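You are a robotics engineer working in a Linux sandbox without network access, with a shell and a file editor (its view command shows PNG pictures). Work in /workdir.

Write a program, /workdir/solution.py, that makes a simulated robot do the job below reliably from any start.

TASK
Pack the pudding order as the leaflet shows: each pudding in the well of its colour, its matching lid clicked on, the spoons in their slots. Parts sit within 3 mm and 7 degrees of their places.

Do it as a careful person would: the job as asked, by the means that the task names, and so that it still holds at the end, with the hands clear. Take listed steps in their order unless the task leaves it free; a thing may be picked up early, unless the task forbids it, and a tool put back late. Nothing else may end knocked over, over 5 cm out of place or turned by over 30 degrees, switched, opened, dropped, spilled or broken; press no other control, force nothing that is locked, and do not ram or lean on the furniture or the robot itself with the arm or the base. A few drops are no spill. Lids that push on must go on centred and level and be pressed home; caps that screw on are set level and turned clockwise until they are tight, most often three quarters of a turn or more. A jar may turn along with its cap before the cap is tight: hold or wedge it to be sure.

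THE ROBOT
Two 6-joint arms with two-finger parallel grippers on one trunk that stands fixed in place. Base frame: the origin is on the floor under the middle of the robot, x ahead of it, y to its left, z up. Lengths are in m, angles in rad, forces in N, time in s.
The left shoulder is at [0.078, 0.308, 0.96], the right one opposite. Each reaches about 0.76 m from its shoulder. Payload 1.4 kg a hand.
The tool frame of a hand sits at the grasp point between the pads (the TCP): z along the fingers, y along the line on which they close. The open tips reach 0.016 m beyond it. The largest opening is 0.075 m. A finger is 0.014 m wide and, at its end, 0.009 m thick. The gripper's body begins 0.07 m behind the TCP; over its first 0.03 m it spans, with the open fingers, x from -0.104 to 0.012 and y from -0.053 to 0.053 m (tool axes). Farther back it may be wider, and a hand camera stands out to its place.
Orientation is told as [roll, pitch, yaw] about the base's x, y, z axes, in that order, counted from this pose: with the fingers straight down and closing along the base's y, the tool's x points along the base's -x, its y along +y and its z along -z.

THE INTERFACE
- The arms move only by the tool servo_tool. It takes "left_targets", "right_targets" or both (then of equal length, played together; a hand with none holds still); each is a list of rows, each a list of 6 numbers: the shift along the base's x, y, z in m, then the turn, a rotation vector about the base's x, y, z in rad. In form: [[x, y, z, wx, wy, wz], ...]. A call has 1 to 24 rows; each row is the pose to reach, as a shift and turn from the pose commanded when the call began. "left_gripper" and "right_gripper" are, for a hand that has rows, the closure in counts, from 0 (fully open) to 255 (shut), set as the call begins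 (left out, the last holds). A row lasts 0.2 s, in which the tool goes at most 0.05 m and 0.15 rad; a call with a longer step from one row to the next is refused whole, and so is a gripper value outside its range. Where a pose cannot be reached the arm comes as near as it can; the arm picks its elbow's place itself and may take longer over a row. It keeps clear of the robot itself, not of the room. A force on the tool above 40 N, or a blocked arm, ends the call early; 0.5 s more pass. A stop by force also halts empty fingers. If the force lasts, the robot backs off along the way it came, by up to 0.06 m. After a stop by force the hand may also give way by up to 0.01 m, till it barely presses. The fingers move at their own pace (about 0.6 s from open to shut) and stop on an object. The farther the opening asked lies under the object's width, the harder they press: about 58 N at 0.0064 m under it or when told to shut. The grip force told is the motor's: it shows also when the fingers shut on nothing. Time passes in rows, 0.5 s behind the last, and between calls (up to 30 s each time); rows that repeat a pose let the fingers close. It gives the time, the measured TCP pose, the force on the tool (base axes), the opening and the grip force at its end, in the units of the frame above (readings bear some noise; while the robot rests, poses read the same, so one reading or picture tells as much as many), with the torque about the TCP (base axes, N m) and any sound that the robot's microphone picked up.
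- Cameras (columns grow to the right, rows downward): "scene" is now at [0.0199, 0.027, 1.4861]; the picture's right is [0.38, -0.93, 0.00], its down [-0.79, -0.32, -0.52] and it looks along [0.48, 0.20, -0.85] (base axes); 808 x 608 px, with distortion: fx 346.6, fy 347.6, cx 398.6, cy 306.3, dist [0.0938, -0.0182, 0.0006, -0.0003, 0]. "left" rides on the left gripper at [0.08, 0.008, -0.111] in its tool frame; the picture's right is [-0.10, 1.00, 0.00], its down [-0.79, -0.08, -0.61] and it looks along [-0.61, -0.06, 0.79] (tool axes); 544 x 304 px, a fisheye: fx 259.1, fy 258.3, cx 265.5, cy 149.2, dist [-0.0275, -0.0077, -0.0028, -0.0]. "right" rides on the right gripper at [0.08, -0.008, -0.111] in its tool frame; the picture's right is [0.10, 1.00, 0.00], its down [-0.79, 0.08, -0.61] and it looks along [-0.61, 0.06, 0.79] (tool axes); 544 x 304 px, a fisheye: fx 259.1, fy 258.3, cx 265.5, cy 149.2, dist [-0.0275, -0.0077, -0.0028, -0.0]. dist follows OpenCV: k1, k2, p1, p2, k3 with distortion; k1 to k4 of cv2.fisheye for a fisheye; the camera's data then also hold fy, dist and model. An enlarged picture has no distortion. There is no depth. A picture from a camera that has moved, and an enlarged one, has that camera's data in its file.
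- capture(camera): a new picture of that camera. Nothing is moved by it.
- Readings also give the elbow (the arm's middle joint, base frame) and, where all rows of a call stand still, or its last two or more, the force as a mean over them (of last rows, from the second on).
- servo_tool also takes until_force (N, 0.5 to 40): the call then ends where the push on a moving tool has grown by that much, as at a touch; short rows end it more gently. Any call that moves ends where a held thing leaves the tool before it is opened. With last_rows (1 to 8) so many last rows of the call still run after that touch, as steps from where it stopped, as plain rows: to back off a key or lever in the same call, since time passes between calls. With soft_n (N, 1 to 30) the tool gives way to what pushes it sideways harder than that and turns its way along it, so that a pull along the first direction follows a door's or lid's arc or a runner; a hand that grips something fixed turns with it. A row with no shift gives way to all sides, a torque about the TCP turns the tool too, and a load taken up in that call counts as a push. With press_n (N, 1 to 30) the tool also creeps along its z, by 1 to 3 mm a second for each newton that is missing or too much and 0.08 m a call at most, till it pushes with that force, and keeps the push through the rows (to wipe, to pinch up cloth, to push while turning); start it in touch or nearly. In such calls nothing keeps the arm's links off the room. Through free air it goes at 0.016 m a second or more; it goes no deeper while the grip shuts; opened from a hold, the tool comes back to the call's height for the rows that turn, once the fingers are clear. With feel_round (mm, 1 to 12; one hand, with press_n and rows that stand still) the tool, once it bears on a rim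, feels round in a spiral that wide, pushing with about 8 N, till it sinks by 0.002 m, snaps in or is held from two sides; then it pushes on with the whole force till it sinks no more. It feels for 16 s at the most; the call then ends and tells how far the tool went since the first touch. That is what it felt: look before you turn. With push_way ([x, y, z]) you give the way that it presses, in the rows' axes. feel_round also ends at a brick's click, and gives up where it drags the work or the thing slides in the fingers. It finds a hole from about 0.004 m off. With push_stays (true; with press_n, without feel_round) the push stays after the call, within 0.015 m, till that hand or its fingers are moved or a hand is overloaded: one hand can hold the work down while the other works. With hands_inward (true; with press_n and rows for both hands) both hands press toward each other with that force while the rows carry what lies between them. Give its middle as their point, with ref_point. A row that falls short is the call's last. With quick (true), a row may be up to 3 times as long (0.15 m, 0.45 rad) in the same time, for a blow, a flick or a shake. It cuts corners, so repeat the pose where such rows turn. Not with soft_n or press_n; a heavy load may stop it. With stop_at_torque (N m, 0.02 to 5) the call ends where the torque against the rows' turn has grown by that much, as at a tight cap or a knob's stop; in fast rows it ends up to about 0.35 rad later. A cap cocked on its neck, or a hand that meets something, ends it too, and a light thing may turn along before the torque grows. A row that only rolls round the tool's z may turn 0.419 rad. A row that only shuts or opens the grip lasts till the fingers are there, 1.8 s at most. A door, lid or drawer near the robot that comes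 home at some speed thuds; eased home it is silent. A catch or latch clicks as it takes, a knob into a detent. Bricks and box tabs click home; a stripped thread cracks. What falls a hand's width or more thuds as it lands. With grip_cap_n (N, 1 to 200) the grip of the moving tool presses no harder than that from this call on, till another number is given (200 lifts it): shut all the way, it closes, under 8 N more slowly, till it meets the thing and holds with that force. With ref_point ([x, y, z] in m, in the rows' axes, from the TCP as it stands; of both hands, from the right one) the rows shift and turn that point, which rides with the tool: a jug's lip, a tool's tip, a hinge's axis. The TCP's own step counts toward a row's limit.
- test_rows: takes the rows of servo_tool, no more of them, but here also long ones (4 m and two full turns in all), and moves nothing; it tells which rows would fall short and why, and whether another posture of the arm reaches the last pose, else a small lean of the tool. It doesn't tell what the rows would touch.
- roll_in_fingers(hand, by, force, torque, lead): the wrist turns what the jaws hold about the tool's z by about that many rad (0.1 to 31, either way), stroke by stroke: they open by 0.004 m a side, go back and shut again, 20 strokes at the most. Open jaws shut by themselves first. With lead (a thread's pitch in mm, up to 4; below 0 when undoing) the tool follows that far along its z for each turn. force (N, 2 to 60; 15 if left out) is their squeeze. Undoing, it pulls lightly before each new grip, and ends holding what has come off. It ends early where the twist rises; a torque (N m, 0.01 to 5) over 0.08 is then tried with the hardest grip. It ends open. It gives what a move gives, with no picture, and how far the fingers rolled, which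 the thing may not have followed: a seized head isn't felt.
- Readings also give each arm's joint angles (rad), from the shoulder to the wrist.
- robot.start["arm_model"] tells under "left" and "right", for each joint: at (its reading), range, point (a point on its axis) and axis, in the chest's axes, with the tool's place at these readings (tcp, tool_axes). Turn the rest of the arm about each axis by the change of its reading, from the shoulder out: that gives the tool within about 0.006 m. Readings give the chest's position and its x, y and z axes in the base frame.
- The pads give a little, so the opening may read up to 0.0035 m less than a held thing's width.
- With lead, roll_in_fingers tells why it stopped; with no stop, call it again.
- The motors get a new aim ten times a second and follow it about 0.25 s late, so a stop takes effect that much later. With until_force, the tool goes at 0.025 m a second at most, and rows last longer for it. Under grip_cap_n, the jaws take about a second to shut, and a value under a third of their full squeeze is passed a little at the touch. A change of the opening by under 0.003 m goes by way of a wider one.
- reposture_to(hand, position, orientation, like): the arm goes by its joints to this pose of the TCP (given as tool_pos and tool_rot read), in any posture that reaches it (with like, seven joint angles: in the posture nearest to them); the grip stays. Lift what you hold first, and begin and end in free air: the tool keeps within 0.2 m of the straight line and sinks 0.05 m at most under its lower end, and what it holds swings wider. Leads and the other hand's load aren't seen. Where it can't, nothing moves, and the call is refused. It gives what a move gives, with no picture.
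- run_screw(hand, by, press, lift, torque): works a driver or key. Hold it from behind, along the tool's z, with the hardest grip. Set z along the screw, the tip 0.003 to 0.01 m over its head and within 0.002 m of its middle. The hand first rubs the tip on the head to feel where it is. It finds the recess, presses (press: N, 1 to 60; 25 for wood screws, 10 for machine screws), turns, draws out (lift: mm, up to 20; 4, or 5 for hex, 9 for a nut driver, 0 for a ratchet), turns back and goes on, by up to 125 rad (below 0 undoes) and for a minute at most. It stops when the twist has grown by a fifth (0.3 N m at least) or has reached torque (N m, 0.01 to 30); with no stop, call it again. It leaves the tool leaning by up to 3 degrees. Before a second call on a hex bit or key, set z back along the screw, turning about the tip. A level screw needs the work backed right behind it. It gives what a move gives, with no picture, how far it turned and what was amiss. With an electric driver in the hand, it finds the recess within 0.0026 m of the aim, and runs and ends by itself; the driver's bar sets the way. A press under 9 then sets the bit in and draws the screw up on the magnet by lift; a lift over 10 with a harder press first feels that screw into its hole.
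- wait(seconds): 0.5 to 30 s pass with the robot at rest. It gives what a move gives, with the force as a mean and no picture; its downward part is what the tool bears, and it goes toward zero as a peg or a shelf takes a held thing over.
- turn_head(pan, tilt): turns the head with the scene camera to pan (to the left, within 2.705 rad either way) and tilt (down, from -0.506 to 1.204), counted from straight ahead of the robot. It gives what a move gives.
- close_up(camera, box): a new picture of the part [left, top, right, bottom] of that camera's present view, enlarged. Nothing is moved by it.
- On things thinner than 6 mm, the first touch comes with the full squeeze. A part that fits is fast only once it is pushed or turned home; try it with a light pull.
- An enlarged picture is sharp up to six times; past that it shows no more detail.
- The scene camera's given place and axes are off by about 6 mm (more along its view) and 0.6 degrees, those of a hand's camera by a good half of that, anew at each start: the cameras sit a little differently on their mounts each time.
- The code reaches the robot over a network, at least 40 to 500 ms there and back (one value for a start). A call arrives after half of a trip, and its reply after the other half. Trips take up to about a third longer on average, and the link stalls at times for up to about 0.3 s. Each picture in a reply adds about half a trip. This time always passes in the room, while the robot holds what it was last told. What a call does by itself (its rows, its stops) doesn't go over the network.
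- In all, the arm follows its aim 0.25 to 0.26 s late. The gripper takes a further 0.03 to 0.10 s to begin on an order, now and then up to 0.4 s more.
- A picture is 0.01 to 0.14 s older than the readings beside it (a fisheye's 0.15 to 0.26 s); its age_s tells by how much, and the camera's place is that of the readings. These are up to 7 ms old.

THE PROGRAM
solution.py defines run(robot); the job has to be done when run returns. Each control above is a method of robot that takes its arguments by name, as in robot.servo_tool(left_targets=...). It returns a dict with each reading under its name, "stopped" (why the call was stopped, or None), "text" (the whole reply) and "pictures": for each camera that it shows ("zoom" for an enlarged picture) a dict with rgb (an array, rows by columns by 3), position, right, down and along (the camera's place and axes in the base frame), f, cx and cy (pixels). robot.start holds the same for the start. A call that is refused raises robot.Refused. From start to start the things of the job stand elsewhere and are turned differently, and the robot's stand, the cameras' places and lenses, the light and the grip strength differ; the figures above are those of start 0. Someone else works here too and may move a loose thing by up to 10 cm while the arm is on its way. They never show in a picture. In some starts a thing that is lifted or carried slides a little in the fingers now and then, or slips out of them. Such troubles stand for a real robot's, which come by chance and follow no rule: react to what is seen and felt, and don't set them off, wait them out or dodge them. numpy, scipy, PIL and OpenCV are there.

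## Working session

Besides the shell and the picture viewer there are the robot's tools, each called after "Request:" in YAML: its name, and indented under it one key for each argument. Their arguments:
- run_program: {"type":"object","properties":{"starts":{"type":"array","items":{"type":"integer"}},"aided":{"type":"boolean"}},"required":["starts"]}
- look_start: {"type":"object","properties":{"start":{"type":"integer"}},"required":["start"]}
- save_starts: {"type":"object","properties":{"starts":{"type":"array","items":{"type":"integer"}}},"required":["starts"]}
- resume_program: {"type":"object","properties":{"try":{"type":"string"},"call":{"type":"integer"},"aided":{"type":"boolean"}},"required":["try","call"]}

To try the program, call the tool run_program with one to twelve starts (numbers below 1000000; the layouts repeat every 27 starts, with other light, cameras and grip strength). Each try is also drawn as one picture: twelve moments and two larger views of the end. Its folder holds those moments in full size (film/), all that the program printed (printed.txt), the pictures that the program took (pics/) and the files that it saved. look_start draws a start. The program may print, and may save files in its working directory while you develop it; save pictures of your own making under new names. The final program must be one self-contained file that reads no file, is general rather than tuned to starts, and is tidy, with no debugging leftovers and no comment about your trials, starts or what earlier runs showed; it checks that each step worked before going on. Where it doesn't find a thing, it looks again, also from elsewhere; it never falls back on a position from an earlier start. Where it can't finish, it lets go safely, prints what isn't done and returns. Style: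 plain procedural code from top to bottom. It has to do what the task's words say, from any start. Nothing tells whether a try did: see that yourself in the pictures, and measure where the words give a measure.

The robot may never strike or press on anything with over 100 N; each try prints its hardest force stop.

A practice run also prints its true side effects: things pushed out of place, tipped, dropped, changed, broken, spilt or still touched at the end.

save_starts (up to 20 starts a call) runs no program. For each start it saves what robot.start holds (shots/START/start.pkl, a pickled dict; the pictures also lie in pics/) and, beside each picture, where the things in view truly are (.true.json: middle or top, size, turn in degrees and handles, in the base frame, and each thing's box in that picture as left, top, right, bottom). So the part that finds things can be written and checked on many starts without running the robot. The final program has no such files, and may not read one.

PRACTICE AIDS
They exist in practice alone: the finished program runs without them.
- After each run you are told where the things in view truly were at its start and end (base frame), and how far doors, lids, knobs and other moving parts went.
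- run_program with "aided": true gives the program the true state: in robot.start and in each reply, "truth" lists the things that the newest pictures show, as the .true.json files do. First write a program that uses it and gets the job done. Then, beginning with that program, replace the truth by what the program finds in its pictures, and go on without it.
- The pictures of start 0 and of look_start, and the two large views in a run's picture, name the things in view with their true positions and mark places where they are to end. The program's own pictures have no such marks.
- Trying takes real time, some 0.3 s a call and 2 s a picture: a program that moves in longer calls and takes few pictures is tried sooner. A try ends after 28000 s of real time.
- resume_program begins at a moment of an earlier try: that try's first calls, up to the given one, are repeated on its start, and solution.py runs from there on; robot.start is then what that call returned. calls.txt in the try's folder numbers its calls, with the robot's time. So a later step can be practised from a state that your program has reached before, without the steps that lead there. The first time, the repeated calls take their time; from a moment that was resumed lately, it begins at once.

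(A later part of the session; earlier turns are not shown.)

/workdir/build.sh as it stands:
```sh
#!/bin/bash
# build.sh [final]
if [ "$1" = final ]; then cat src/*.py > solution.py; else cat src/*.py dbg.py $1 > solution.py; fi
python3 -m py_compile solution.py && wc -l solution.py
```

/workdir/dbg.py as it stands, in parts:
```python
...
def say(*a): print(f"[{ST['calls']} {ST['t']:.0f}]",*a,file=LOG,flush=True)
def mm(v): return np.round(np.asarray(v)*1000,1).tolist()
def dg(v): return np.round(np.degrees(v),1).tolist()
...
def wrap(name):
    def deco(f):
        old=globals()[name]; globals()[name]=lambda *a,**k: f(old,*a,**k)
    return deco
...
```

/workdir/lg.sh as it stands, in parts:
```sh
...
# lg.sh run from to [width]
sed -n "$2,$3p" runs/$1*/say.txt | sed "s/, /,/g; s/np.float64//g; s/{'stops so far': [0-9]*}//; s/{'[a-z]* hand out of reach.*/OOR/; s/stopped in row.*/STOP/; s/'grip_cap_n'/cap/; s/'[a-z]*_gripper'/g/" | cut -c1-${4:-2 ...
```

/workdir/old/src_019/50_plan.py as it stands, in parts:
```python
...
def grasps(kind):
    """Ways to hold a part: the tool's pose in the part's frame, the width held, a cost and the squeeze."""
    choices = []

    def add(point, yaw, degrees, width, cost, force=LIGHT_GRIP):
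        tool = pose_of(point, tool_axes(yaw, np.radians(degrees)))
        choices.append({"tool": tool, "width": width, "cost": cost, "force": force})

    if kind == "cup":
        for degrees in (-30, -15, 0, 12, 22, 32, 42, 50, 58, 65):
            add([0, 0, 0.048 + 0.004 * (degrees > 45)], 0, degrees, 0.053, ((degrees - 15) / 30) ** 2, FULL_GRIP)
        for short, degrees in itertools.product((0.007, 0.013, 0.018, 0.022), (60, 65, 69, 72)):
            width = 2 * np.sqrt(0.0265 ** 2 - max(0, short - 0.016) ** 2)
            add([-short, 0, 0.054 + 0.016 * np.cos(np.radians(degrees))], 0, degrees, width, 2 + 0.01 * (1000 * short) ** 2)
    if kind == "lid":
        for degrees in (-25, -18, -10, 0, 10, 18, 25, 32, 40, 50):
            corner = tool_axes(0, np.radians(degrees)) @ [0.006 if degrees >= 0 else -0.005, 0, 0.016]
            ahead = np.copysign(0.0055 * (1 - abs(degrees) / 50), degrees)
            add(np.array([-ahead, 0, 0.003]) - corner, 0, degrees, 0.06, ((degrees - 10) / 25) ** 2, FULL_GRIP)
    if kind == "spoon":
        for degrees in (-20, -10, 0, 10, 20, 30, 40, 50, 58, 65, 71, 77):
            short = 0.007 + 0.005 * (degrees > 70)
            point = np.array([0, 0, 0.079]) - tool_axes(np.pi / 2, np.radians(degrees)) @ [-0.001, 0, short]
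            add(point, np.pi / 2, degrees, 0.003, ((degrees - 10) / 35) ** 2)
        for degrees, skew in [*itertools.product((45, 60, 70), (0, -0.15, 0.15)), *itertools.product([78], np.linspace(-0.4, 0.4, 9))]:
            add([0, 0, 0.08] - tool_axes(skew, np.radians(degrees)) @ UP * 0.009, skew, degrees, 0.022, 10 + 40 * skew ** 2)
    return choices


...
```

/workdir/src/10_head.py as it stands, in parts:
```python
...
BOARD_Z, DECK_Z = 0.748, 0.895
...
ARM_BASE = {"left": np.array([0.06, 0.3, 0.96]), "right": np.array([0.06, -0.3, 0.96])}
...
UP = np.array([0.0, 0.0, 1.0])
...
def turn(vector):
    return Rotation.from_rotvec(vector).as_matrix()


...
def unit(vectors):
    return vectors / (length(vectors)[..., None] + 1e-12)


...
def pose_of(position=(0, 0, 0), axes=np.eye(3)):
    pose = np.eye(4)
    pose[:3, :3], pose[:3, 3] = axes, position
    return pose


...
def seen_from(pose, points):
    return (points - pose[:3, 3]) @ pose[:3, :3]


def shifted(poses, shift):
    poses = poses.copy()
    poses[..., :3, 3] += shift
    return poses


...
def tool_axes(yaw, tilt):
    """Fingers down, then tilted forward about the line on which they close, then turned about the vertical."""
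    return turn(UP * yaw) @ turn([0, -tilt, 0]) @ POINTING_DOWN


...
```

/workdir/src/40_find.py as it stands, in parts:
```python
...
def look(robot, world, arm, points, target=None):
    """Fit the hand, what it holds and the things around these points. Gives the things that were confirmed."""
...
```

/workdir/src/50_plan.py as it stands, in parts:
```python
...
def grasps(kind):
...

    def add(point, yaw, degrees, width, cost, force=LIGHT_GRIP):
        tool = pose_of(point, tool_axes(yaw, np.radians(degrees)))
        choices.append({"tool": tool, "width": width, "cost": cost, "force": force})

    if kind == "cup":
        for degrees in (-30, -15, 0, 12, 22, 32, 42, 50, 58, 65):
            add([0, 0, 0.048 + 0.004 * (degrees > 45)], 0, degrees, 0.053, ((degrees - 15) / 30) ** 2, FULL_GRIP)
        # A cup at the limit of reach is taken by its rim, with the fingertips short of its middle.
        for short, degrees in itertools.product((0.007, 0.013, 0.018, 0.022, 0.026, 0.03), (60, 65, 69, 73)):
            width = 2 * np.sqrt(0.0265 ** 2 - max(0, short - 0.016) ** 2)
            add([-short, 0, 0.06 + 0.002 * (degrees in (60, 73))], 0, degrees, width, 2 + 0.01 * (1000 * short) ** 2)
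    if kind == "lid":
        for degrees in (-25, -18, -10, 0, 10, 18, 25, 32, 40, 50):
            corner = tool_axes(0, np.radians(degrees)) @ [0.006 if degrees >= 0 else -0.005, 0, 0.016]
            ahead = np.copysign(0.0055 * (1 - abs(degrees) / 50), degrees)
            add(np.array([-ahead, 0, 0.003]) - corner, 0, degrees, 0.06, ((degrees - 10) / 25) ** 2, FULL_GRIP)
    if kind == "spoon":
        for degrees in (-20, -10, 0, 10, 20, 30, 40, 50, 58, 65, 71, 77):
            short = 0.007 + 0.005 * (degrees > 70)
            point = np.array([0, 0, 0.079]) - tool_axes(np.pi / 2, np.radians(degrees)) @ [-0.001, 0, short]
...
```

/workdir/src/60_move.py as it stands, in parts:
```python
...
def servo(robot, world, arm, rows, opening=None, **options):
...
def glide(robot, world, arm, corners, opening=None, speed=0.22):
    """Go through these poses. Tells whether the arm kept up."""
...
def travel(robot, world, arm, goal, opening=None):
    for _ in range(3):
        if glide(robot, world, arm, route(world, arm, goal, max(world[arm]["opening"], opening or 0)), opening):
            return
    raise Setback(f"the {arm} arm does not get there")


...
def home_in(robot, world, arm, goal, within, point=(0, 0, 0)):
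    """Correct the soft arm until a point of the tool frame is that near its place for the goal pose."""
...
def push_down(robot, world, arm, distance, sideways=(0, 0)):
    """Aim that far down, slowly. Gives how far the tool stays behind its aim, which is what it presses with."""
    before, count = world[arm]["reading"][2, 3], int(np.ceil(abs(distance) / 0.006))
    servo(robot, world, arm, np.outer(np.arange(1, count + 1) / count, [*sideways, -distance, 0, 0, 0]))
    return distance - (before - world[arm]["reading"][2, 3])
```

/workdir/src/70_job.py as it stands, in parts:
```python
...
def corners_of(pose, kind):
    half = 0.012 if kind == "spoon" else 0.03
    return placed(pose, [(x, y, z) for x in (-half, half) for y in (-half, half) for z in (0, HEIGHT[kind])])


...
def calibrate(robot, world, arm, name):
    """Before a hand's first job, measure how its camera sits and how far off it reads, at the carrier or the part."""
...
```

```bash
cd /workdir; for s in 68 95 41 122; do echo == $s; grep "PICK\|LOOK\|homed\|255}\|RAISE\|OOR" runs/024_start$s/say.txt | sed "s/, /,/g; s/np.float64//g; s/  target.*fix/ fix/" | grep -v "out of reach$" | cut -c1-175; done
```

```text
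== 68
[12 34] LOOK fit56 l None ok hand [2.6,-6.0,0.3] [-1.3,-3.3,-1.1] bias [2.6,-6.0,0.3] [-1.3,-3.3,-1.1]  fix [0.94] l/liman=0.88 l/liber=0.96
[16 43] PICK cup:berry l 73 0.049081564767232105 spin -17.9 cost 8.1 None [788.0,64.4,748.0] real 92
[20 59] LOOK fit60 l cup:berry ok hand [-4.9,4.7,1.1] [-0.4,-0.8,-0.5] bias [-6.2,5.0,12.0] [0.1,-4.3,0.1] fix [1.0,0.95] l/cuber=0.79 l/sp0=1.00 s/cuber=0.65 s/sp0=0.99 s/sp1
[20 59] RAISE it is a farther stretch than it seemed
[26 70] PICK cup:berry l 73 0.045 spin -17.9 cost 16.5 None [788.1,64.4,748.0] real 130
[30 86] LOOK fit62 l cup:berry ok hand [0.2,0.0,-0.3] [-0.0,0.1,-0.0] bias [-6.0,5.0,11.7] [0.1,-4.2,0.0] fix [0.59,0.93] l/cuber=0.82 l/sp0=1.00 s/cuber=0.65 s/sp0=0.99 s/sp1
[31 88]  homed [-0.9,-0.2,-1.1] in 0
[32 90]  homed [0.6,-0.8,-1.9] in 1
[34 92]  homed [2.0,-0.6,2.3] in 2
[36 94]  homed [1.0,0.2,-1.9] in 2
[37 99]   servo l 1 cmd [0.0,0.0,0.0] [0.0,0.0,0.0] miss [2.4,0.0,7.8] [-0.1,-0.7,0.4] F [3.5,-1.8,-1.0] w 0.0 29.4 {'grip_cap_n': 18,'left_gripper': 255}  
[37 99] RAISE the fingers did not close on it
[43 108] PICK cup:berry l 73 0.045 spin -18.0 cost 21.7 None [789.3,62.4,748.0] real 190
[47 124] LOOK fit66 l cup:berry ok hand [-0.4,0.1,0.1] [-0.1,-0.1,-0.0] bias [-6.4,5.0,11.7] [0.0,-4.3,-0.0] fix [0.0,0.94] l/cuber=0.78 l/sp0=1.00 s/cuber=0.63 s/sp0=1.00 s/s
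[47 124] RAISE it is a farther stretch than it seemed
== 95
[12 36] LOOK fit75 l None ok hand [-4.4,-9.7,-0.2] [-1.0,-3.2,-1.3] bias [-4.4,-9.7,-0.2] [-1.0,-3.2,-1.3]  fix [0.95] l/liman=0.94 l/liber=0.96
[16 45] PICK cup:berry l 73 0.049081564767232105 spin -18.4 cost 7.5 None [782.1,59.5,748.0] real 96
[20 60] LOOK fit77 l cup:berry ok hand [-5.4,2.7,2.1] [-0.4,-0.6,-0.1] bias [-12.2,-0.8,12.1] [0.4,-3.9,0.3] fix [0.98,0.98] l/cuber=0.96 l/sp3=1.00 s/cuber=0.56 s/sp0=0.96 s/
[20 60] RAISE it is a farther stretch than it seemed
[26 70] PICK cup:berry l 73 0.045 spin -18.4 cost 13.6 None [782.2,59.4,748.0] real 135
[30 85] LOOK fit79 l cup:berry ok hand [0.0,0.2,-0.8] [-0.1,-0.3,-0.0] bias [-12.0,-0.7,11.1] [0.3,-4.2,0.3] fix [0.0,0.95] l/cuber=0.92 s/cuber=0.56 s/sp0=0.97 s/sp3=0.99
[31 87]  homed [-0.8,0.7,-0.5] in 0
[32 88]  homed [1.6,-1.2,-0.6] in 1
[34 90]  homed [1.4,-0.5,2.5] in 2
[39 95]  homed [1.3,-0.1,3.4] in 5
[40 100]   servo l 1 cmd [0.0,0.0,0.0] [0.0,0.0,0.0] miss [0.2,-0.2,-0.4] [0.1,-0.0,-0.1] F [1.4,-0.5,-0.8] w 0.0 2.0 {'grip_cap_n': 18,'left_gripper': 255}  
[40 100] RAISE the fingers did not close on it
== 41
[12 36] LOOK fit74 l None ok hand [-4.3,-15.5,2.3] [-1.1,-3.3,-1.3] bias [-4.3,-15.5,2.3] [-1.1,-3.3,-1.3]  fix [0.94] l/liman=0.93 l/liber=0.95
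[16 46] PICK cup:berry l 73 0.045 spin -18.9 cost 6.9 None [782.8,53.1,748.0] real 99
[20 63] LOOK fit76 l cup:berry ok hand [-5.0,1.4,0.2] [-0.8,-1.0,-0.6] bias [-12.4,-5.6,12.5] [-0.1,-4.6,-0.2] fix [0.96,0.96] l/cuber=0.84 l/sp0=1.00 s/cuber=0.66 s/sp0=0.97 
[20 63] RAISE it is a farther stretch than it seemed
== 122
[12 36] LOOK fit68 l None ok hand [-13.1,-10.4,0.4] [-1.3,-3.5,-1.8] bias [-13.1,-10.4,0.4] [-1.3,-3.5,-1.8]  fix [0.94] l/liman=0.92 l/liber=0.88
[16 46] PICK cup:berry l 73 0.049081564767232105 spin -18.7 cost 7.5 None [773.9,57.8,748.0] real 99
[20 63] LOOK fit70 l cup:berry ok hand [-7.5,1.9,0.1] [-0.6,-0.9,-0.4] bias [-21.1,-2.8,12.3] [0.2,-4.7,-0.3] fix [0.9,0.97] l/cuber=0.85 l/sp0=1.00 s/cuber=0.48 s/sp0=0.99 s/
[20 63] RAISE it is a farther stretch than it seemed
[26 73] PICK cup:berry l 73 0.045 spin -18.7 cost 21.9 None [774.1,57.8,748.0] real 140
[30 89] LOOK fit74 l cup:berry ok hand [0.2,0.3,0.4] [-0.1,0.1,0.0] bias [-20.7,-2.6,12.5] [0.1,-4.6,-0.4] fix [0.29,0.98] l/cuber=0.75 l/sp0=1.00 s/cuber=0.73 s/sp0=0.99 s/sp
[31 93]  homed [0.9,-1.1,2.7] in 0
[32 94]  homed [2.1,0.8,-2.5] in 1
[34 96]  homed [1.5,0.8,-0.2] in 2
[39 102]  homed [-3.9,1.7,-20.0] in 5
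[39 102] RAISE the fingers do not get to it
[45 112] PICK cup:berry l 73 0.045 spin -18.7 cost 22.2 None [774.0,57.8,748.0] real 207
[49 128] LOOK fit78 l cup:berry ok hand [0.5,0.8,-0.5] [0.1,0.2,0.0] bias [-20.2,-1.8,11.9] [0.2,-4.4,-0.4] fix [0.0,0.93] l/cuber=0.75 l/sp0=1.00 s/cuber=0.59 s/sp0=0.99 s/sp
[50 132]  homed [0.3,-0.5,-1.4] in 0
[51 133]  homed [2.6,-1.2,1.8] in 1
[52 134]  homed [0.7,0.1,-3.1] in 1
[54 136]  homed [0.9,-2.1,0.2] in 2
[55 141]   servo l 1 cmd [0.0,0.0,0.0] [0.0,0.0,0.0] miss [2.2,-2.6,10.6] [-0.6,-1.4,-0.3] F [-6.9,2.2,0.9] w 0.0 29.2 {'grip_cap_n': 18,'left_gripper': 255}  
[55 141] RAISE the fingers did not close on it
```

```bash
cd /workdir; export OMP_NUM_THREADS=1 OPENBLAS_NUM_THREADS=1; cat > exp.py <<'E'

class Done(BaseException): pass
@wrap('pack')
def _(old,robot,world,name,holder):
    arm='left'; poses=world['poses']; calibrate(robot,world,arm,('cup','berry'))
    cup=poses['cup','berry'][:3,3]; out=unit((cup-ARM_BASE[arm])*(1,1,0)); yaw=np.arctan2(out[1],out[0])
    for deg,roll in ((85,0),(76,0),(85,15),(85,-15)):
        T=pose_of(cup-0.075*out+0.105*UP,tool_axes(yaw,np.radians(deg))@turn(UP*np.radians(roll)))
        travel(robot,world,arm,T,0.075); look(robot,world,arm,corners_of(poses['cup','berry'],'cup'),('cup','berry'))
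        home_in(robot,world,arm,T,0.003); lag=0
        for k in range(22):
            lag+=push_down(robot,world,arm,0.004); H=poses['hand',arm]
            say('CAM',deg,roll,'tcp',mm(H[2,3]-BOARD_Z),'cam',mm(poses['camera',arm][2,3]-BOARD_Z),'tilt',dg(np.arccos(-H[2,2])),'lag',mm(lag))
            if lag>0.02: break
        look(robot,world,arm,corners_of(poses['cup','berry'],'cup'),('cup','berry')); H=poses['hand',arm]
        say('CAM seen tcp',mm(H[2,3]-BOARD_Z),'cam',mm(poses['camera',arm][2,3]-BOARD_Z),'tilt',dg(np.arccos(-H[2,2])))
        push_down(robot,world,arm,-lag-0.04)
    raise Done()
@wrap('run')
def _(old,robot):
    try: old(robot)
    except Done: pass
E
./build.sh exp.py
```

```text
1681 solution.py
```

Request:
run_program:
  starts: [95]

```text
start 95: the program ran to its end; ended at 125 s after 87 calls; force stops 0; side effects: none; picture: runs/025_start95/film.png
truly, at the start (base frame, m): matcha pudding middle [0.478, 0.123, 0.778], turned -78.0 degrees; mango pudding middle [0.71, -0.103, 0.778], turned -108.0 degrees; berry pudding middle [0.783, 0.062, 0.778], turned -107.0 degrees; cocoa pudding middle [0.617, 0.205, 0.778], turned 133.0 degrees; birch spoon middle [0.714, -0.007, 0.795], turned -135.0 degrees; birch spoon middle [0.672, -0.049, 0.795], turned -135.0 degrees; birch spoon middle [0.417, -0.304, 0.795], turned -135.0 degrees; birch spoon middle [0.375, -0.346, 0.795], turned -135.0 degrees; green pudding lid middle [0.286, -0.355, 0.755], turned 176.0 degrees; yellow pudding lid middle [0.53, 0.031, 0.755], turned -127.0 degrees; pink pudding lid middle [0.543, -0.278, 0.755], turned -39.0 degrees; brown pudding lid middle [0.202, -0.23, 0.755], turned -135.0 degrees; pulp carrier middle [0.453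, -0.085, 0.764], turned -135.0 degrees; pudding board middle [0.491, -0.124, 0.758], turned -135.0 degrees
truly, at the end (base frame, m): matcha pudding middle [0.478, 0.123, 0.778], turned -78.0 degrees; mango pudding middle [0.71, -0.103, 0.778], turned -108.0 degrees; berry pudding middle [0.762, -0.016, 0.778], turned -109.0 degrees; birch spoon middle [0.714, -0.007, 0.795], turned -135.0 degrees; birch spoon middle [0.672, -0.049, 0.795], turned -135.0 degrees; birch spoon middle [0.417, -0.304, 0.795], turned -135.0 degrees; birch spoon middle [0.375, -0.346, 0.795], turned -135.0 degrees; green pudding lid middle [0.286, -0.355, 0.755], turned 176.0 degrees; yellow pudding lid middle [0.53, 0.031, 0.755], turned -127.0 degrees; pink pudding lid middle [0.543, -0.278, 0.755], turned -39.0 degrees; brown pudding lid middle [0.202, -0.23, 0.755], turned -135.0 degrees; pudding board middle [0.492, -0.124, 0.758], turned -135.0 degrees; pulp carrier middle [0.453, -0.085, 0.764], turned -135.0 degrees
```

```bash
cd /workdir; grep "CAM\|LOOK" runs/025_start95/say.txt | sed "s/, /,/g" | cut -c1-130
```

```text
[12 39] LOOK fit75 l None ok hand [-4.5,-9.7,-0.1] [-0.9,-3.2,-1.3] bias [-4.5,-9.7,-0.1] [-0.9,-3.2,-1.3]  fix [0.96] l/liman=0.9
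[15 46] LOOK fit78 l cup:berry ok hand [-5.7,0.2,2.9] [0.2,-0.0,-0.7] bias [-14.2,-2.7,13.8] [0.7,-3.3,0.1]  target [0.6,-0.3,0.0]
[18 51] CAM 85 0 tcp 100.7 cam 28.1 tilt 85.0 lag -1.8
[19 52] CAM 85 0 tcp 98.0 cam 25.2 tilt 85.1 lag -0.5
[20 52] CAM 85 0 tcp 91.6 cam 19.5 tilt 84.8 lag -2.9
[21 53] CAM 85 0 tcp 91.1 cam 18.3 tilt 85.1 lag 0.6
[22 54] CAM 85 0 tcp 92.2 cam 18.6 tilt 85.5 lag 5.7
[23 55] CAM 85 0 tcp 93.5 cam 18.5 tilt 86.2 lag 10.9
[24 56] CAM 85 0 tcp 94.0 cam 18.1 tilt 86.7 lag 15.4
[25 56] CAM 85 0 tcp 95.7 cam 18.5 tilt 87.3 lag 21.1
[27 56] LOOK fit79 l cup:berry ok hand [0.7,-0.1,0.8] [0.0,-0.1,-0.1] bias [-14.2,-2.7,14.7] [0.7,-3.3,0.0]  target [-0.2,0.0,0.1]
[27 56] CAM seen tcp 96.5 cam 19.1 tilt 87.4
[31 61] LOOK fit80 l cup:berry ok hand [0.7,1.1,0.2] [-0.0,-0.1,0.1] bias [-10.9,-2.3,13.9] [0.8,-3.4,-0.2]  target [-0.2,-0.1,0.1
[35 66] CAM 76 0 tcp 99.3 cam 46.9 tilt 75.7 lag -2.5
[36 67] CAM 76 0 tcp 94.0 cam 42.2 tilt 75.4 lag -3.7
[37 67] CAM 76 0 tcp 90.0 cam 38.3 tilt 75.4 lag -3.7
[38 68] CAM 76 0 tcp 86.9 cam 34.9 tilt 75.6 lag -2.8
[39 69] CAM 76 0 tcp 81.6 cam 30.1 tilt 75.3 lag -4.1
[40 70] CAM 76 0 tcp 80.0 cam 27.6 tilt 75.7 lag -1.8
[41 71] CAM 76 0 tcp 73.1 cam 21.8 tilt 75.2 lag -4.6
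[42 71] CAM 76 0 tcp 69.0 cam 17.7 tilt 75.2 lag -4.7
[43 72] CAM 76 0 tcp 69.0 cam 16.6 tilt 75.7 lag -0.8
[44 73] CAM 76 0 tcp 69.6 cam 16.6 tilt 76.0 lag 3.8
[45 74] CAM 76 0 tcp 70.7 cam 17.0 tilt 76.3 lag 8.9
[46 75] CAM 76 0 tcp 70.7 cam 16.1 tilt 76.6 lag 12.8
[47 75] CAM 76 0 tcp 71.5 cam 16.1 tilt 77.1 lag 17.6
[48 76] CAM 76 0 tcp 72.5 cam 16.5 tilt 77.3 lag 22.6
[52 76] LOOK fit86 l cup:berry FAIL hand [0.7,0.6,-2.8] [0.0,0.1,0.0] bias [-11.3,-2.3,14.0] [0.7,-3.5,-0.2]  target [0.4,-1.8,0.0
[52 76] CAM seen tcp 72.8 cam 16.8 tilt 77.3
[56 87] LOOK fit89 l cup:berry ok hand [0.5,2.2,-0.8] [0.3,0.2,0.1] bias [-12.5,0.4,14.3] [0.9,-3.3,0.2]  target [0.8,0.6,0.0] [-0
[58 92] CAM 85 15 tcp 104.0 cam 35.5 tilt 85.3 lag 0.8
[59 92] CAM 85 15 tcp 98.2 cam 30.1 tilt 85.0 lag -1.0
[60 93] CAM 85 15 tcp 94.8 cam 26.6 tilt 85.1 lag -0.4
[61 94] CAM 85 15 tcp 91.8 cam 23.3 tilt 85.2 lag 0.6
[62 95] CAM 85 15 tcp 88.7 cam 20.1 tilt 85.3 lag 1.5
[63 96] CAM 85 15 tcp 89.1 cam 19.5 tilt 85.8 lag 5.8
[64 96] CAM 85 15 tcp 91.1 cam 20.0 tilt 86.6 lag 11.8
[65 97] CAM 85 15 tcp 91.9 cam 20.0 tilt 87.0 lag 16.6
[66 98] CAM 85 15 tcp 93.0 cam 19.6 tilt 87.8 lag 21.6
[68 98] LOOK fit92 l cup:berry ok hand [-0.0,0.2,0.5] [0.0,-0.0,0.0] bias [-13.3,0.6,15.0] [0.9,-3.3,0.2]  target [1.5,-0.3,0.0] [
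[68 98] CAM seen tcp 94.1 cam 20.7 tilt 87.8
[72 106] LOOK fit95 l cup:berry ok hand [-1.2,-3.8,0.4] [-0.1,0.0,-0.0] bias [-13.6,-3.7,14.5] [0.8,-3.3,0.0]  target [-2.2,-0.2,-
[75 111] CAM 85 -15 tcp 101.9 cam 29.7 tilt 85.3 lag -1.1
[76 112] CAM 85 -15 tcp 98.9 cam 26.6 tilt 85.4 lag -0.1
[77 113] CAM 85 -15 tcp 94.8 cam 22.5 tilt 85.4 lag -0.2
[78 114] CAM 85 -15 tcp 91.1 cam 18.7 tilt 85.4 lag 0.1
[79 114] CAM 85 -15 tcp 92.2 cam 18.9 tilt 85.9 lag 5.2
[80 115] CAM 85 -15 tcp 93.1 cam 18.9 tilt 86.4 lag 10.1
[81 116] CAM 85 -15 tcp 94.1 cam 18.7 tilt 86.9 lag 15.0
[82 117] CAM 85 -15 tcp 95.4 cam 18.9 tilt 87.4 lag 20.3
[86 117] LOOK fit101 l cup:berry ok hand [-0.8,1.9,-0.8] [0.0,0.1,-0.0] bias [-15.1,-1.5,14.0] [0.9,-3.3,0.1]  target [-0.3,1.1,-0
[86 117] CAM seen tcp 95.3 cam 18.7 tilt 87.5
```

```bash
cd /workdir; export OMP_NUM_THREADS=1 OPENBLAS_NUM_THREADS=1; cat > exp.py <<'E'

class Done(BaseException): pass
@wrap('pack')
def _(old,robot,world,name,holder):
    arm='left'; poses=world['poses']; name=('cup','berry'); calibrate(robot,world,arm,name)
    def see():
        for _ in range(2):
            if name in look(robot,world,arm,corners_of(poses[name],'cup'),name): return True
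    for short,force,z in ((24,18,61),(27,18,61),(29,18,61),(29,6,61),(31,6,61),(27,200,61),(29,18,57),(33,6,61)):
        def T(d=0):
            cup=poses[name][:3,3]; out=unit((cup-ARM_BASE[arm])*(1,1,0)); yaw=np.arctan2(out[1],out[0])
            return pose_of(cup-(short/1000+d)*out+(z/1000+d)*UP,tool_axes(yaw,np.radians(70)))
        glide(robot,world,arm,[T(0.02)],0.07) if 'on' in ST else travel(robot,world,arm,T(0.02),0.07)
        ST['on']=1
        if not see(): break
        glide(robot,world,arm,[T(0.003)],speed=0.06); home_in(robot,world,arm,T(),0.001); see(); home_in(robot,world,arm,T(),0.001)
        before=poses[name][:3,3].copy(); rel=seen_from(T(),poses['hand',arm][:3,3]); out=T()[:3,2]*(1,1,0)
        servo(robot,world,arm,[np.zeros(6)],0.0,grip_cap_n=force); w=[world[arm]['opening']]
        if w[0]>0.02:
            H=poses['hand',arm]
            for goal in (shifted(H,-0.012*out+0.012*UP),shifted(H,0.0*out+0.001*UP)):
                glide(robot,world,arm,[goal],speed=0.04); w.append(world[arm]['opening'])
        servo(robot,world,arm,[np.zeros(6)],0.07,grip_cap_n=200); ok=see()
        say('SQ',short,force,z,'rel',mm(rel),'w',mm(w),'moved',mm(poses[name][:3,3]-before),ok)
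    raise Done()
@wrap('run')
def _(old,robot):
    try: old(robot)
    except Done: pass
E
./build.sh exp.py
```

```text
1688 solution.py
```

Request:
run_program:
  starts: [87,99]

```text
start 87: the program ran to its end; ended at 97 s after 34 calls; force stops 0; side effects: none; picture: runs/026_start87/film.png
truly, at the start (base frame, m): matcha pudding middle [0.534, 0.073, 0.778], turned 136.0 degrees; mango pudding middle [0.643, 0.255, 0.778], turned -44.0 degrees; berry pudding middle [0.692, 0.071, 0.778], turned -115.0 degrees; cocoa pudding middle [0.522, 0.174, 0.778], turned 6.0 degrees; birch spoon middle [0.714, -0.007, 0.795], turned -135.0 degrees; birch spoon middle [0.672, -0.049, 0.795], turned -135.0 degrees; birch spoon middle [0.417, -0.304, 0.795], turned -135.0 degrees; birch spoon middle [0.375, -0.346, 0.795], turned -135.0 degrees; green pudding lid middle [0.426, -0.419, 0.755], turned -112.0 degrees; yellow pudding lid middle [0.523, -0.281, 0.755], turned 128.0 degrees; pink pudding lid middle [0.366, -0.269, 0.755], turned -23.0 degrees; brown pudding lid middle [0.202, -0.23, 0.755], turned -135.0 degrees; pulp carrier middle [0.453, -0.085, 0.764], turned -135.0 degrees; pudding board middle [0.491, -0.124, 0.758], turned -135.0 degrees; pudding order leaflet middle [0.74, -0.343, 0.873], turned -136.0 degrees
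truly, at the end (base frame, m): matcha pudding middle [0.534, 0.073, 0.778], turned 136.0 degrees; mango pudding middle [0.643, 0.255, 0.778], turned -44.0 degrees; berry pudding middle [0.712, 0.065, 0.778], turned -83.0 degrees; cocoa pudding middle [0.54, 0.184, 0.772], turned -21.0 degrees; birch spoon middle [0.714, -0.007, 0.795], turned -135.0 degrees; birch spoon middle [0.672, -0.049, 0.795], turned -135.0 degrees; birch spoon middle [0.417, -0.304, 0.795], turned -135.0 degrees; birch spoon middle [0.375, -0.346, 0.795], turned -135.0 degrees; green pudding lid middle [0.426, -0.419, 0.755], turned -112.0 degrees; yellow pudding lid middle [0.523, -0.281, 0.755], turned 128.0 degrees; pink pudding lid middle [0.366, -0.269, 0.755], turned -23.0 degrees; brown pudding lid middle [0.202, -0.23, 0.755], turned -135.0 degrees; pulp carrier middle [0.453, -0.085, 0.764], turned -135.0 degrees; pudding board middle [0.491, -0.124, 0.758], turned -135.0 degrees; pudding order leaflet middle [0.74, -0.343, 0.873], turned -136.0 degrees

start 99: the program ran to its end; ended at 66 s after 16 calls; force stops 0; side effects: none; picture: runs/026_start99/film.png
truly, at the start (base frame, m): matcha pudding middle [0.499, 0.161, 0.778], turned 96.0 degrees; mango pudding middle [0.653, -0.078, 0.778], turned 168.0 degrees; berry pudding middle [0.755, 0.191, 0.778], turned -41.0 degrees; cocoa pudding middle [0.622, 0.226, 0.778], turned -152.0 degrees; birch spoon middle [0.714, 0.064, 0.795], turned -135.0 degrees; birch spoon middle [0.672, 0.021, 0.795], turned -135.0 degrees; birch spoon middle [0.417, -0.233, 0.795], turned -135.0 degrees; birch spoon middle [0.375, -0.276, 0.795], turned -135.0 degrees; green pudding lid middle [0.358, -0.129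, 0.755], turned -102.0 degrees; yellow pudding lid middle [0.265, -0.095, 0.755], turned -135.0 degrees; pink pudding lid middle [0.548, -0.179, 0.755], turned 107.0 degrees; brown pudding lid middle [0.294, -0.351, 0.755], turned 94.0 degrees; pulp carrier middle [0.453, -0.014, 0.764], turned -135.0 degrees; pudding board middle [0.491, -0.053, 0.758], turned -135.0 degrees
truly, at the end (base frame, m): matcha pudding middle [0.499, 0.161, 0.778], turned 96.0 degrees; mango pudding middle [0.653, -0.078, 0.778], turned 168.0 degrees; berry pudding middle [0.755, 0.191, 0.778], turned -41.0 degrees; cocoa pudding middle [0.622, 0.226, 0.778], turned -152.0 degrees; birch spoon middle [0.714, 0.064, 0.795], turned -135.0 degrees; birch spoon middle [0.672, 0.021, 0.795], turned -135.0 degrees; birch spoon middle [0.417, -0.233, 0.795], turned -135.0 degrees; birch spoon middle [0.375, -0.276, 0.795], turned -135.0 degrees; green pudding lid middle [0.358, -0.129, 0.755], turned -102.0 degrees; yellow pudding lid middle [0.265, -0.095, 0.755], turned -135.0 degrees; pink pudding lid middle [0.548, -0.179, 0.755], turned 107.0 degrees; brown pudding lid middle [0.294, -0.351, 0.755], turned 94.0 degrees; pulp carrier middle [0.453, -0.014, 0.764], turned -135.0 degrees; pudding board middle [0.491, -0.053, 0.758], turned -135.0 degrees
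```

```bash
cd /workdir; grep -h "SQ\|RAISE\|Error" runs/026_start*/say.txt | sed "s/, /,/g" | cut -c1-130
```

```text
[29 86] SQ 24 18 61 rel [0.2,0.1,-0.6] w [0.0] moved [0.0,0.0,0.0] None
```

```bash
cd /workdir; sed -i "s/name=('cup','berry')/name=('cup','matcha')/" exp.py; ./build.sh exp.py
```

```text
1688 solution.py
```

Request:
run_program:
  starts: [2,29]

```text
start 2: the program ran to its end; ended at 270 s after 111 calls; force stops 0; side effects: pudding spoon on the floor; pudding spoon is still touched; picture: runs/027_start2/film.png
truly, at the start (base frame, m): matcha pudding middle [0.639, 0.281, 0.778], turned -78.0 degrees; mango pudding middle [0.332, 0.265, 0.778], turned 60.0 degrees; berry pudding middle [0.403, 0.379, 0.778], turned -49.0 degrees; cocoa pudding middle [0.472, 0.177, 0.778], turned -117.0 degrees; birch spoon middle [0.56, 0.25, 0.795], turned -90.0 degrees; birch spoon middle [0.56, 0.19, 0.795], turned -90.0 degrees; birch spoon middle [0.56, -0.17, 0.795], turned -90.0 degrees; birch spoon middle [0.56, -0.23, 0.795], turned -90.0 degrees; green pudding lid middle [0.49, -0.181, 0.755], turned 175.0 degrees; yellow pudding lid middle [0.563, -0.329, 0.755], turned -118.0 degrees; pink pudding lid middle [0.612, 0.044, 0.755], turned -163.0 degrees; brown pudding lid middle [0.355, -0.27, 0.755], turned -90.0 degrees
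truly, at the end (base frame, m): matcha pudding middle [0.656, 0.242, 0.778], turned -79.0 degrees; mango pudding middle [0.321, 0.266, 0.778], turned 61.0 degrees; berry pudding middle [0.391, 0.381, 0.778], turned -48.0 degrees; cocoa pudding middle [0.463, 0.18, 0.778], turned -116.0 degrees; birch spoon middle [0.548, 0.193, 0.796], turned -89.0 degrees; birch spoon middle [0.556, -0.165, 0.795], turned -89.0 degrees; birch spoon middle [0.557, -0.225, 0.795], turned -89.0 degrees; green pudding lid middle [0.486, -0.177, 0.755], turned 176.0 degrees; yellow pudding lid middle [0.562, -0.324, 0.755], turned -117.0 degrees; pink pudding lid middle [0.604, 0.05, 0.755], turned -162.0 degrees; brown pudding lid middle [0.353, -0.269, 0.755], turned -89.0 degrees; pudding board middle [0.478, 0.014, 0.758], turned -89.0 degrees; pulp carrier middle [0.423, 0.013, 0.764], turned -89.0 degrees; pudding order leaflet middle [0.819, 0.008, 0.873], turned -89.0 degrees
spoon 0 - the left arm was stopped: stopped in row 1 (left hand): the held thing left the tool; the commanded pose is now the measured one

start 29: the program ran to its end; ended at 102 s after 38 calls; force stops 0; side effects: pudding spoon is still touched; picture: runs/027_start29/film.png
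truly, at the start (base frame, m): matcha pudding middle [0.639, 0.281, 0.778], turned -78.0 degrees; mango pudding middle [0.332, 0.265, 0.778], turned 60.0 degrees; berry pudding middle [0.403, 0.379, 0.778], turned -49.0 degrees; cocoa pudding middle [0.472, 0.177, 0.778], turned -117.0 degrees; birch spoon middle [0.56, 0.25, 0.795], turned -90.0 degrees; birch spoon middle [0.56, 0.19, 0.795], turned -90.0 degrees; birch spoon middle [0.56, -0.17, 0.795], turned -90.0 degrees; birch spoon middle [0.56, -0.23, 0.795], turned -90.0 degrees; green pudding lid middle [0.49, -0.181, 0.755], turned 175.0 degrees; yellow pudding lid middle [0.563, -0.329, 0.755], turned -118.0 degrees; pink pudding lid middle [0.612, 0.044, 0.755], turned -163.0 degrees; brown pudding lid middle [0.355, -0.27, 0.755], turned -90.0 degrees
truly, at the end (base frame, m): matcha pudding middle [0.657, 0.244, 0.778], turned -73.0 degrees; mango pudding middle [0.332, 0.265, 0.778], turned 60.0 degrees; berry pudding middle [0.403, 0.379, 0.778], turned -49.0 degrees; cocoa pudding middle [0.472, 0.177, 0.778], turned -117.0 degrees; birch spoon middle [0.559, 0.254, 0.799], turned -90.0 degrees; birch spoon middle [0.56, 0.19, 0.795], turned -90.0 degrees; birch spoon middle [0.56, -0.17, 0.795], turned -90.0 degrees; birch spoon middle [0.56, -0.23, 0.795], turned -90.0 degrees; green pudding lid middle [0.49, -0.181, 0.755], turned 175.0 degrees; yellow pudding lid middle [0.563, -0.329, 0.755], turned -118.0 degrees; pink pudding lid middle [0.612, 0.044, 0.755], turned -162.0 degrees; brown pudding lid middle [0.355, -0.27, 0.755], turned -90.0 degrees; pudding board middle [0.485, 0.01, 0.758], turned -90.0 degrees; pulp carrier middle [0.43, 0.01, 0.764], turned -90.0 degrees; pudding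 order leaflet middle [0.819, 0.008, 0.873], turned -89.0 degrees
```

```bash
cd /workdir; grep -h "SQ\|RAISE\|Error" runs/027_start*/say.txt | sed "s/, /,/g" | cut -c1-130
```

```text
[33 103] SQ 24 18 61 rel [0.3,-4.0,0.2] w [50.2,49.7,49.8] moved [-4.3,-4.8,0.0] True
[48 129] RAISE the left arm was stopped: stopped in row 1 (left hand): the held thing left the tool; the commanded pose is now the
[106 257] SQ 24 18 61 rel [0.8,-0.3,0.1] w [0.1] moved [0.0,0.0,0.0] None
[33 92] SQ 24 18 61 rel [1.3,-3.1,0.1] w [18.8] moved [0.0,0.0,0.0] None
```

```bash
cd /workdir; cat > exp.py <<'E'

SH={'matcha':0.024,'mango':0.026,'cocoa':0.028,'berry':0.030}; CUR=[]
@wrap('grasps')
def _(old,kind): return CUR if kind=='cup' else old(kind)
@wrap('take_stock')
def _(old,robot,world,failures): return [n for n in old(robot,world,failures) if n[0]=='cup' and failures[n]<2]
@wrap('pack')
def _(old,robot,world,name,holder):
    s=SH[name[1]]; CUR[:]=[{'tool':pose_of([-s,0,0.054+0.016*np.cos(np.radians(d))],tool_axes(0,np.radians(d))),'width':2*np.sqrt(0.0265**2-(s-0.016)**2),'cost':(70-d)/20,'force':18} for d in (50,60,69)]
    say('SHORT',s); return old(robot,world,name,holder)
E
./build.sh exp.py
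```

```text
1669 solution.py
```

Request:
run_program:
  starts: [81,90]

```text
start 81: the program ran to its end; ended at 232 s after 82 calls; force stops 0; side effects: none; picture: runs/028_start81/film.png
truly, at the start (base frame, m): matcha pudding middle [0.218, 0.398, 0.778], turned -42.0 degrees; mango pudding middle [0.431, 0.541, 0.778], turned 179.0 degrees; berry pudding middle [0.248, 0.527, 0.778], turned -15.0 degrees; cocoa pudding middle [0.523, 0.513, 0.778], turned -4.0 degrees; birch spoon middle [0.46, 0.45, 0.795], turned -90.0 degrees; birch spoon middle [0.46, 0.39, 0.795], turned -90.0 degrees; birch spoon middle [0.46, 0.03, 0.795], turned -90.0 degrees; birch spoon middle [0.46, -0.03, 0.795], turned -90.0 degrees; green pudding lid middle [0.539, 0.149, 0.755], turned -115.0 degrees; yellow pudding lid middle [0.533, -0.044, 0.755], turned -77.0 degrees; pink pudding lid middle [0.373, 0.061, 0.755], turned -130.0 degrees; brown pudding lid middle [0.33, -0.045, 0.755], turned -92.0 degrees
truly, at the end (base frame, m): matcha pudding middle [0.218, 0.398, 0.778], turned -42.0 degrees; mango pudding middle [0.461, 0.554, 0.778], turned 180.0 degrees; berry pudding middle [0.273, 0.535, 0.778], turned -3.0 degrees; cocoa pudding middle [0.56, 0.493, 0.778], turned 14.0 degrees; birch spoon middle [0.46, 0.45, 0.795], turned -90.0 degrees; birch spoon middle [0.46, 0.39, 0.795], turned -90.0 degrees; birch spoon middle [0.46, 0.03, 0.795], turned -90.0 degrees; birch spoon middle [0.46, -0.03, 0.795], turned -90.0 degrees; green pudding lid middle [0.539, 0.149, 0.755], turned -115.0 degrees; yellow pudding lid middle [0.533, -0.044, 0.755], turned -77.0 degrees; pink pudding lid middle [0.373, 0.061, 0.755], turned -131.0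 degrees; brown pudding lid middle [0.33, -0.045, 0.755], turned -92.0 degrees; pulp carrier middle [0.33, 0.21, 0.764], turned -90.0 degrees; pudding board middle [0.385, 0.21, 0.758], turned -90.0 degrees
cup matcha - it is out of reach
cup matcha - it is out of reach
cup mango - the fingers did not close on it
cup mango - the left arm was stopped: stopped in row 1 (left hand): the held thing left the tool; the commanded pose is now the measured one
cup cocoa - the fingers did not close on it
cup cocoa - the fingers did not close on it
cup berry - the fingers did not close on it
cup berry - the fingers did not close on it
Not packed: spoon 0, spoon 1, spoon 2, spoon 3, cup matcha, cup mango, cup cocoa, cup berry, lid matcha, lid mango, lid cocoa, lid berry

start 90: the program ran to its end; ended at 414 s after 161 calls; force stops 0; side effects: none; picture: runs/028_start90/film.png
truly, at the start (base frame, m): matcha pudding middle [0.599, 0.218, 0.778], turned 109.0 degrees; mango pudding middle [0.605, 0.062, 0.778], turned 80.0 degrees; berry pudding middle [0.442, 0.122, 0.778], turned -109.0 degrees; cocoa pudding middle [0.67, -0.086, 0.778], turned -114.0 degrees; birch spoon middle [0.643, -0.007, 0.795], turned -135.0 degrees; birch spoon middle [0.601, -0.049, 0.795], turned -135.0 degrees; birch spoon middle [0.346, -0.304, 0.795], turned -135.0 degrees; birch spoon middle [0.304, -0.346, 0.795], turned -135.0 degrees; green pudding lid middle [0.246, -0.277, 0.755], turned 144.0 degrees; yellow pudding lid middle [0.481, -0.238, 0.755], turned -110.0 degrees; pink pudding lid middle [0.245, -0.403, 0.755], turned -152.0 degrees; brown pudding lid middle [0.36, -0.424, 0.755], turned 63.0 degrees; pulp carrier middle [0.382, -0.085, 0.764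], turned -135.0 degrees; pudding board middle [0.421, -0.124, 0.758], turned -135.0 degrees; pudding order leaflet middle [0.669, -0.349, 0.873], turned -137.0 degrees; rental dock case middle [0.598, -0.301, 1.328], turned -135.0 degrees
truly, at the end (base frame, m): matcha pudding middle [0.432, -0.071, 0.782], turned 69.0 degrees; mango pudding middle [0.637, 0.06, 0.778], turned 46.0 degrees; berry pudding middle [0.376, -0.015, 0.792], turned -173.0 degrees; cocoa pudding middle [0.695, -0.061, 0.778], turned -114.0 degrees; birch spoon middle [0.643, -0.007, 0.795], turned -135.0 degrees; birch spoon middle [0.601, -0.05, 0.795], turned -135.0 degrees; birch spoon middle [0.346, -0.304, 0.795], turned -135.0 degrees; birch spoon middle [0.304, -0.346, 0.795], turned -135.0 degrees; green pudding lid middle [0.246, -0.277, 0.755], turned 144.0 degrees; yellow pudding lid middle [0.481, -0.238, 0.755], turned -110.0 degrees; pink pudding lid middle [0.245, -0.403, 0.755], turned -152.0 degrees; brown pudding lid middle [0.36, -0.424, 0.755], turned 63.0 degrees
cup mango - the fingers did not close on it
cup mango - the fingers did not close on it
cup cocoa - the fingers did not close on it
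cup cocoa - the fingers did not close on it
cup berry - the left arm was stopped: stopped in row 1 (left hand): the held thing left the tool; the commanded pose is now the measured one
Not packed: spoon 0, spoon 1, spoon 2, spoon 3, cup mango, cup cocoa, cup berry, lid matcha, lid mango, lid cocoa, lid berry
```

```bash
cd /workdir; for f in runs/028_start*/say.txt; do grep -h "SHORT\|RAISE\|Error\|PICK\|homed\|servo\|SEAT\|inhand" $f | sed "s/, /,/g" | awk '/servo/{for(i=1;i<=NF;i++) if($i=="w" && $(i+2)>3) printf "%s ",$(i+1); next} /inhand/{for(i=1;i<=NF;i++) if($i=="inhand") printf "inhand %s %s ",$(i+1),$(i+2); next} /homed/{printf "h%s ",$4; next} {print ""; printf "%s ",substr($0,1,90)}'; done
```

```text
[7 8] SHORT 0.024 
[7 8] RAISE it is out of reach 
[9 8] SHORT 0.024 
[9 8] RAISE it is out of reach 
[11 8] SHORT 0.026 
[17 63] SHORT 0.026 
[17 63] PICK cup:mango l 50 0.049081564767232105 spin 33.2 cost 0.0 None [433.2,544.5,748. h[-2.2,-0.0,-1.0] 0.0 
[23 83] RAISE the fingers did not close on it 
[28 89] SHORT 0.026 
[28 89] PICK cup:mango l 50 0.049081564767232105 spin 32.9 cost 0.0 None [450.8,553.1,748. h[-0.4,1.7,-0.2] 
[34 110] RAISE the left arm was stopped: stopped in row 1 (left hand): the held thing left 
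[39 116] SHORT 0.028 
[39 116] PICK cup:cocoa l 50 0.047254629402842634 spin -20.1 cost 0.3 None [524.8,516.0,74 h[0.1,-0.2,-1.1] 0.0 
[44 136] RAISE the fingers did not close on it 
[49 143] SHORT 0.028 
[49 143] PICK cup:cocoa l 60 0.047254629402842634 spin -21.5 cost 0.4 None [540.8,508.8,74 h[-0.5,-0.1,0.9] 0.0 
[56 167] RAISE the fingers did not close on it 
[62 176] SHORT 0.03 
[62 176] PICK cup:berry l 50 0.045 spin 20.7 cost 0.3 None [248.8,530.7,748.1] real 352 h[-0.2,1.0,-2.0] 0.0 
[67 198] RAISE the fingers did not close on it 
[72 205] SHORT 0.03 
[72 205] PICK cup:berry l 50 0.045 spin 19.2 cost 0.2 None [257.5,528.4,748.2] real 397 h[-0.6,-0.5,-1.7] 0.0 
[77 224] RAISE the fingers did not close on it 
[8 9] SHORT 0.024 
[16 50] SHORT 0.024 
[16 50] PICK cup:matcha l 60 0.05052722038663912 spin -8.6 cost 0.0 None [600.5,218.6,748. h[-0.1,0.0,-0.0] 50.2 50.2 50.2 50.2 inhand [-3.3,-0.4,0.8] [0.0,-1.8,-0.1] 50.2 h[-0.1,-1.5,-2.9] 50.2 49.9 49.9 
[36 91]  SEAT cup:matcha well:matcha [-0.2,0.3,0.3] 0.6 True 
[40 101] SHORT 0.026 
[46 124] SHORT 0.026 
[46 124] PICK cup:mango r 60 0.049081564767232105 spin 18.5 cost 0.0 None [606.3,61.6,748. h[0.8,-1.1,-1.2] 0.2 
[53 151] RAISE the fingers did not close on it 
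[59 161] SHORT 0.026 
[59 161] PICK cup:mango l 60 0.049081564767232105 spin -37.0 cost 0.0 None [625.4,71.4,748 h[-0.0,0.0,-0.8] 0.0 
[66 184] RAISE the fingers did not close on it 
[72 193] SHORT 0.028 
[72 193] PICK cup:cocoa r 60 0.047254629402842634 spin 34.2 cost 0.1 None [672.7,-86.5,748 h[-0.2,-1.1,-1.7] 
[79 216] RAISE the fingers did not close on it 
[85 226] SHORT 0.028 
[85 226] PICK cup:cocoa r 60 0.047254629402842634 spin 49.9 cost 0.2 None [685.2,-74.3,748 h[-1.1,-0.5,-1.6] 0.0 
[91 250] RAISE the fingers did not close on it 
[97 260] SHORT 0.03 
[97 260] PICK cup:berry l 60 0.045 spin -24.9 cost 0.0 None [442.0,122.2,748.1] real 463 h[-0.7,0.2,-0.7] 47.9 47.8 47.8 inhand [1.6,-0.6,-8.0] [0.1,8.2,0.0] 47.5 inhand [3.6,-0.0,-6.4] [0.0,7.8,0.1] 47.2 inhand [3.6,0.1,-10.5] [-0.1,11.4,0.1] 47.2 inhand [0.3,0.0,-1.3] [0.1,1.2,0.0] 47.2 inhand [0.1,-0.0,-0.3] [0.1,0.5,0.0] 47.2 
[121 331] RAISE it does not go into its place 
[123 334] RAISE the left arm was stopped: stopped in row 1 (left hand): the held thing lef inhand [0.9,0.5,2.4] [-0.1,-0.3,0.1] 
```

```bash
cd /workdir; cp old/src_022/50_plan.py tmp/p.py; python3 - <<'E'
p='src/50_plan.py'; s=open(p).read()
new="""        for short, degrees in itertools.product((0.007, 0.013, 0.018, 0.022), (60, 65, 69, 72)):
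            width = 2 * np.sqrt(0.0265 ** 2 - max(0, short - 0.016) ** 2)
            add([-short, 0, 0.054 + 0.016 * np.cos(np.radians(degrees))], 0, degrees, width, 2 + 0.01 * (1000 * short) ** 2)
"""
a=s.index("        # A cup at the limit of reach"); b=s.index('    if kind == "lid":')
open(p,'w').write(s[:a]+new+s[b:])
E
grep servo runs/027_start2/say.txt | sed "s/, /,/g" | awk '{for(i=1;i<=NF;i++) if($i=="F"){split(substr($(i+1),2),a,","); f=sqrt(a[1]^2+a[2]^2+a[3]^2); if(f>11) print substr($0,1,150)}}' | head
```

```text
[29 99]   servo l 4 cmd [-11.3,0.3,12.0] [-0.0,0.0,-0.0] miss [1.3,0.1,-9.1] [0.2,0.6,0.1] F [4.9,-11.0,-6.2] w 49.7 15.0   
```

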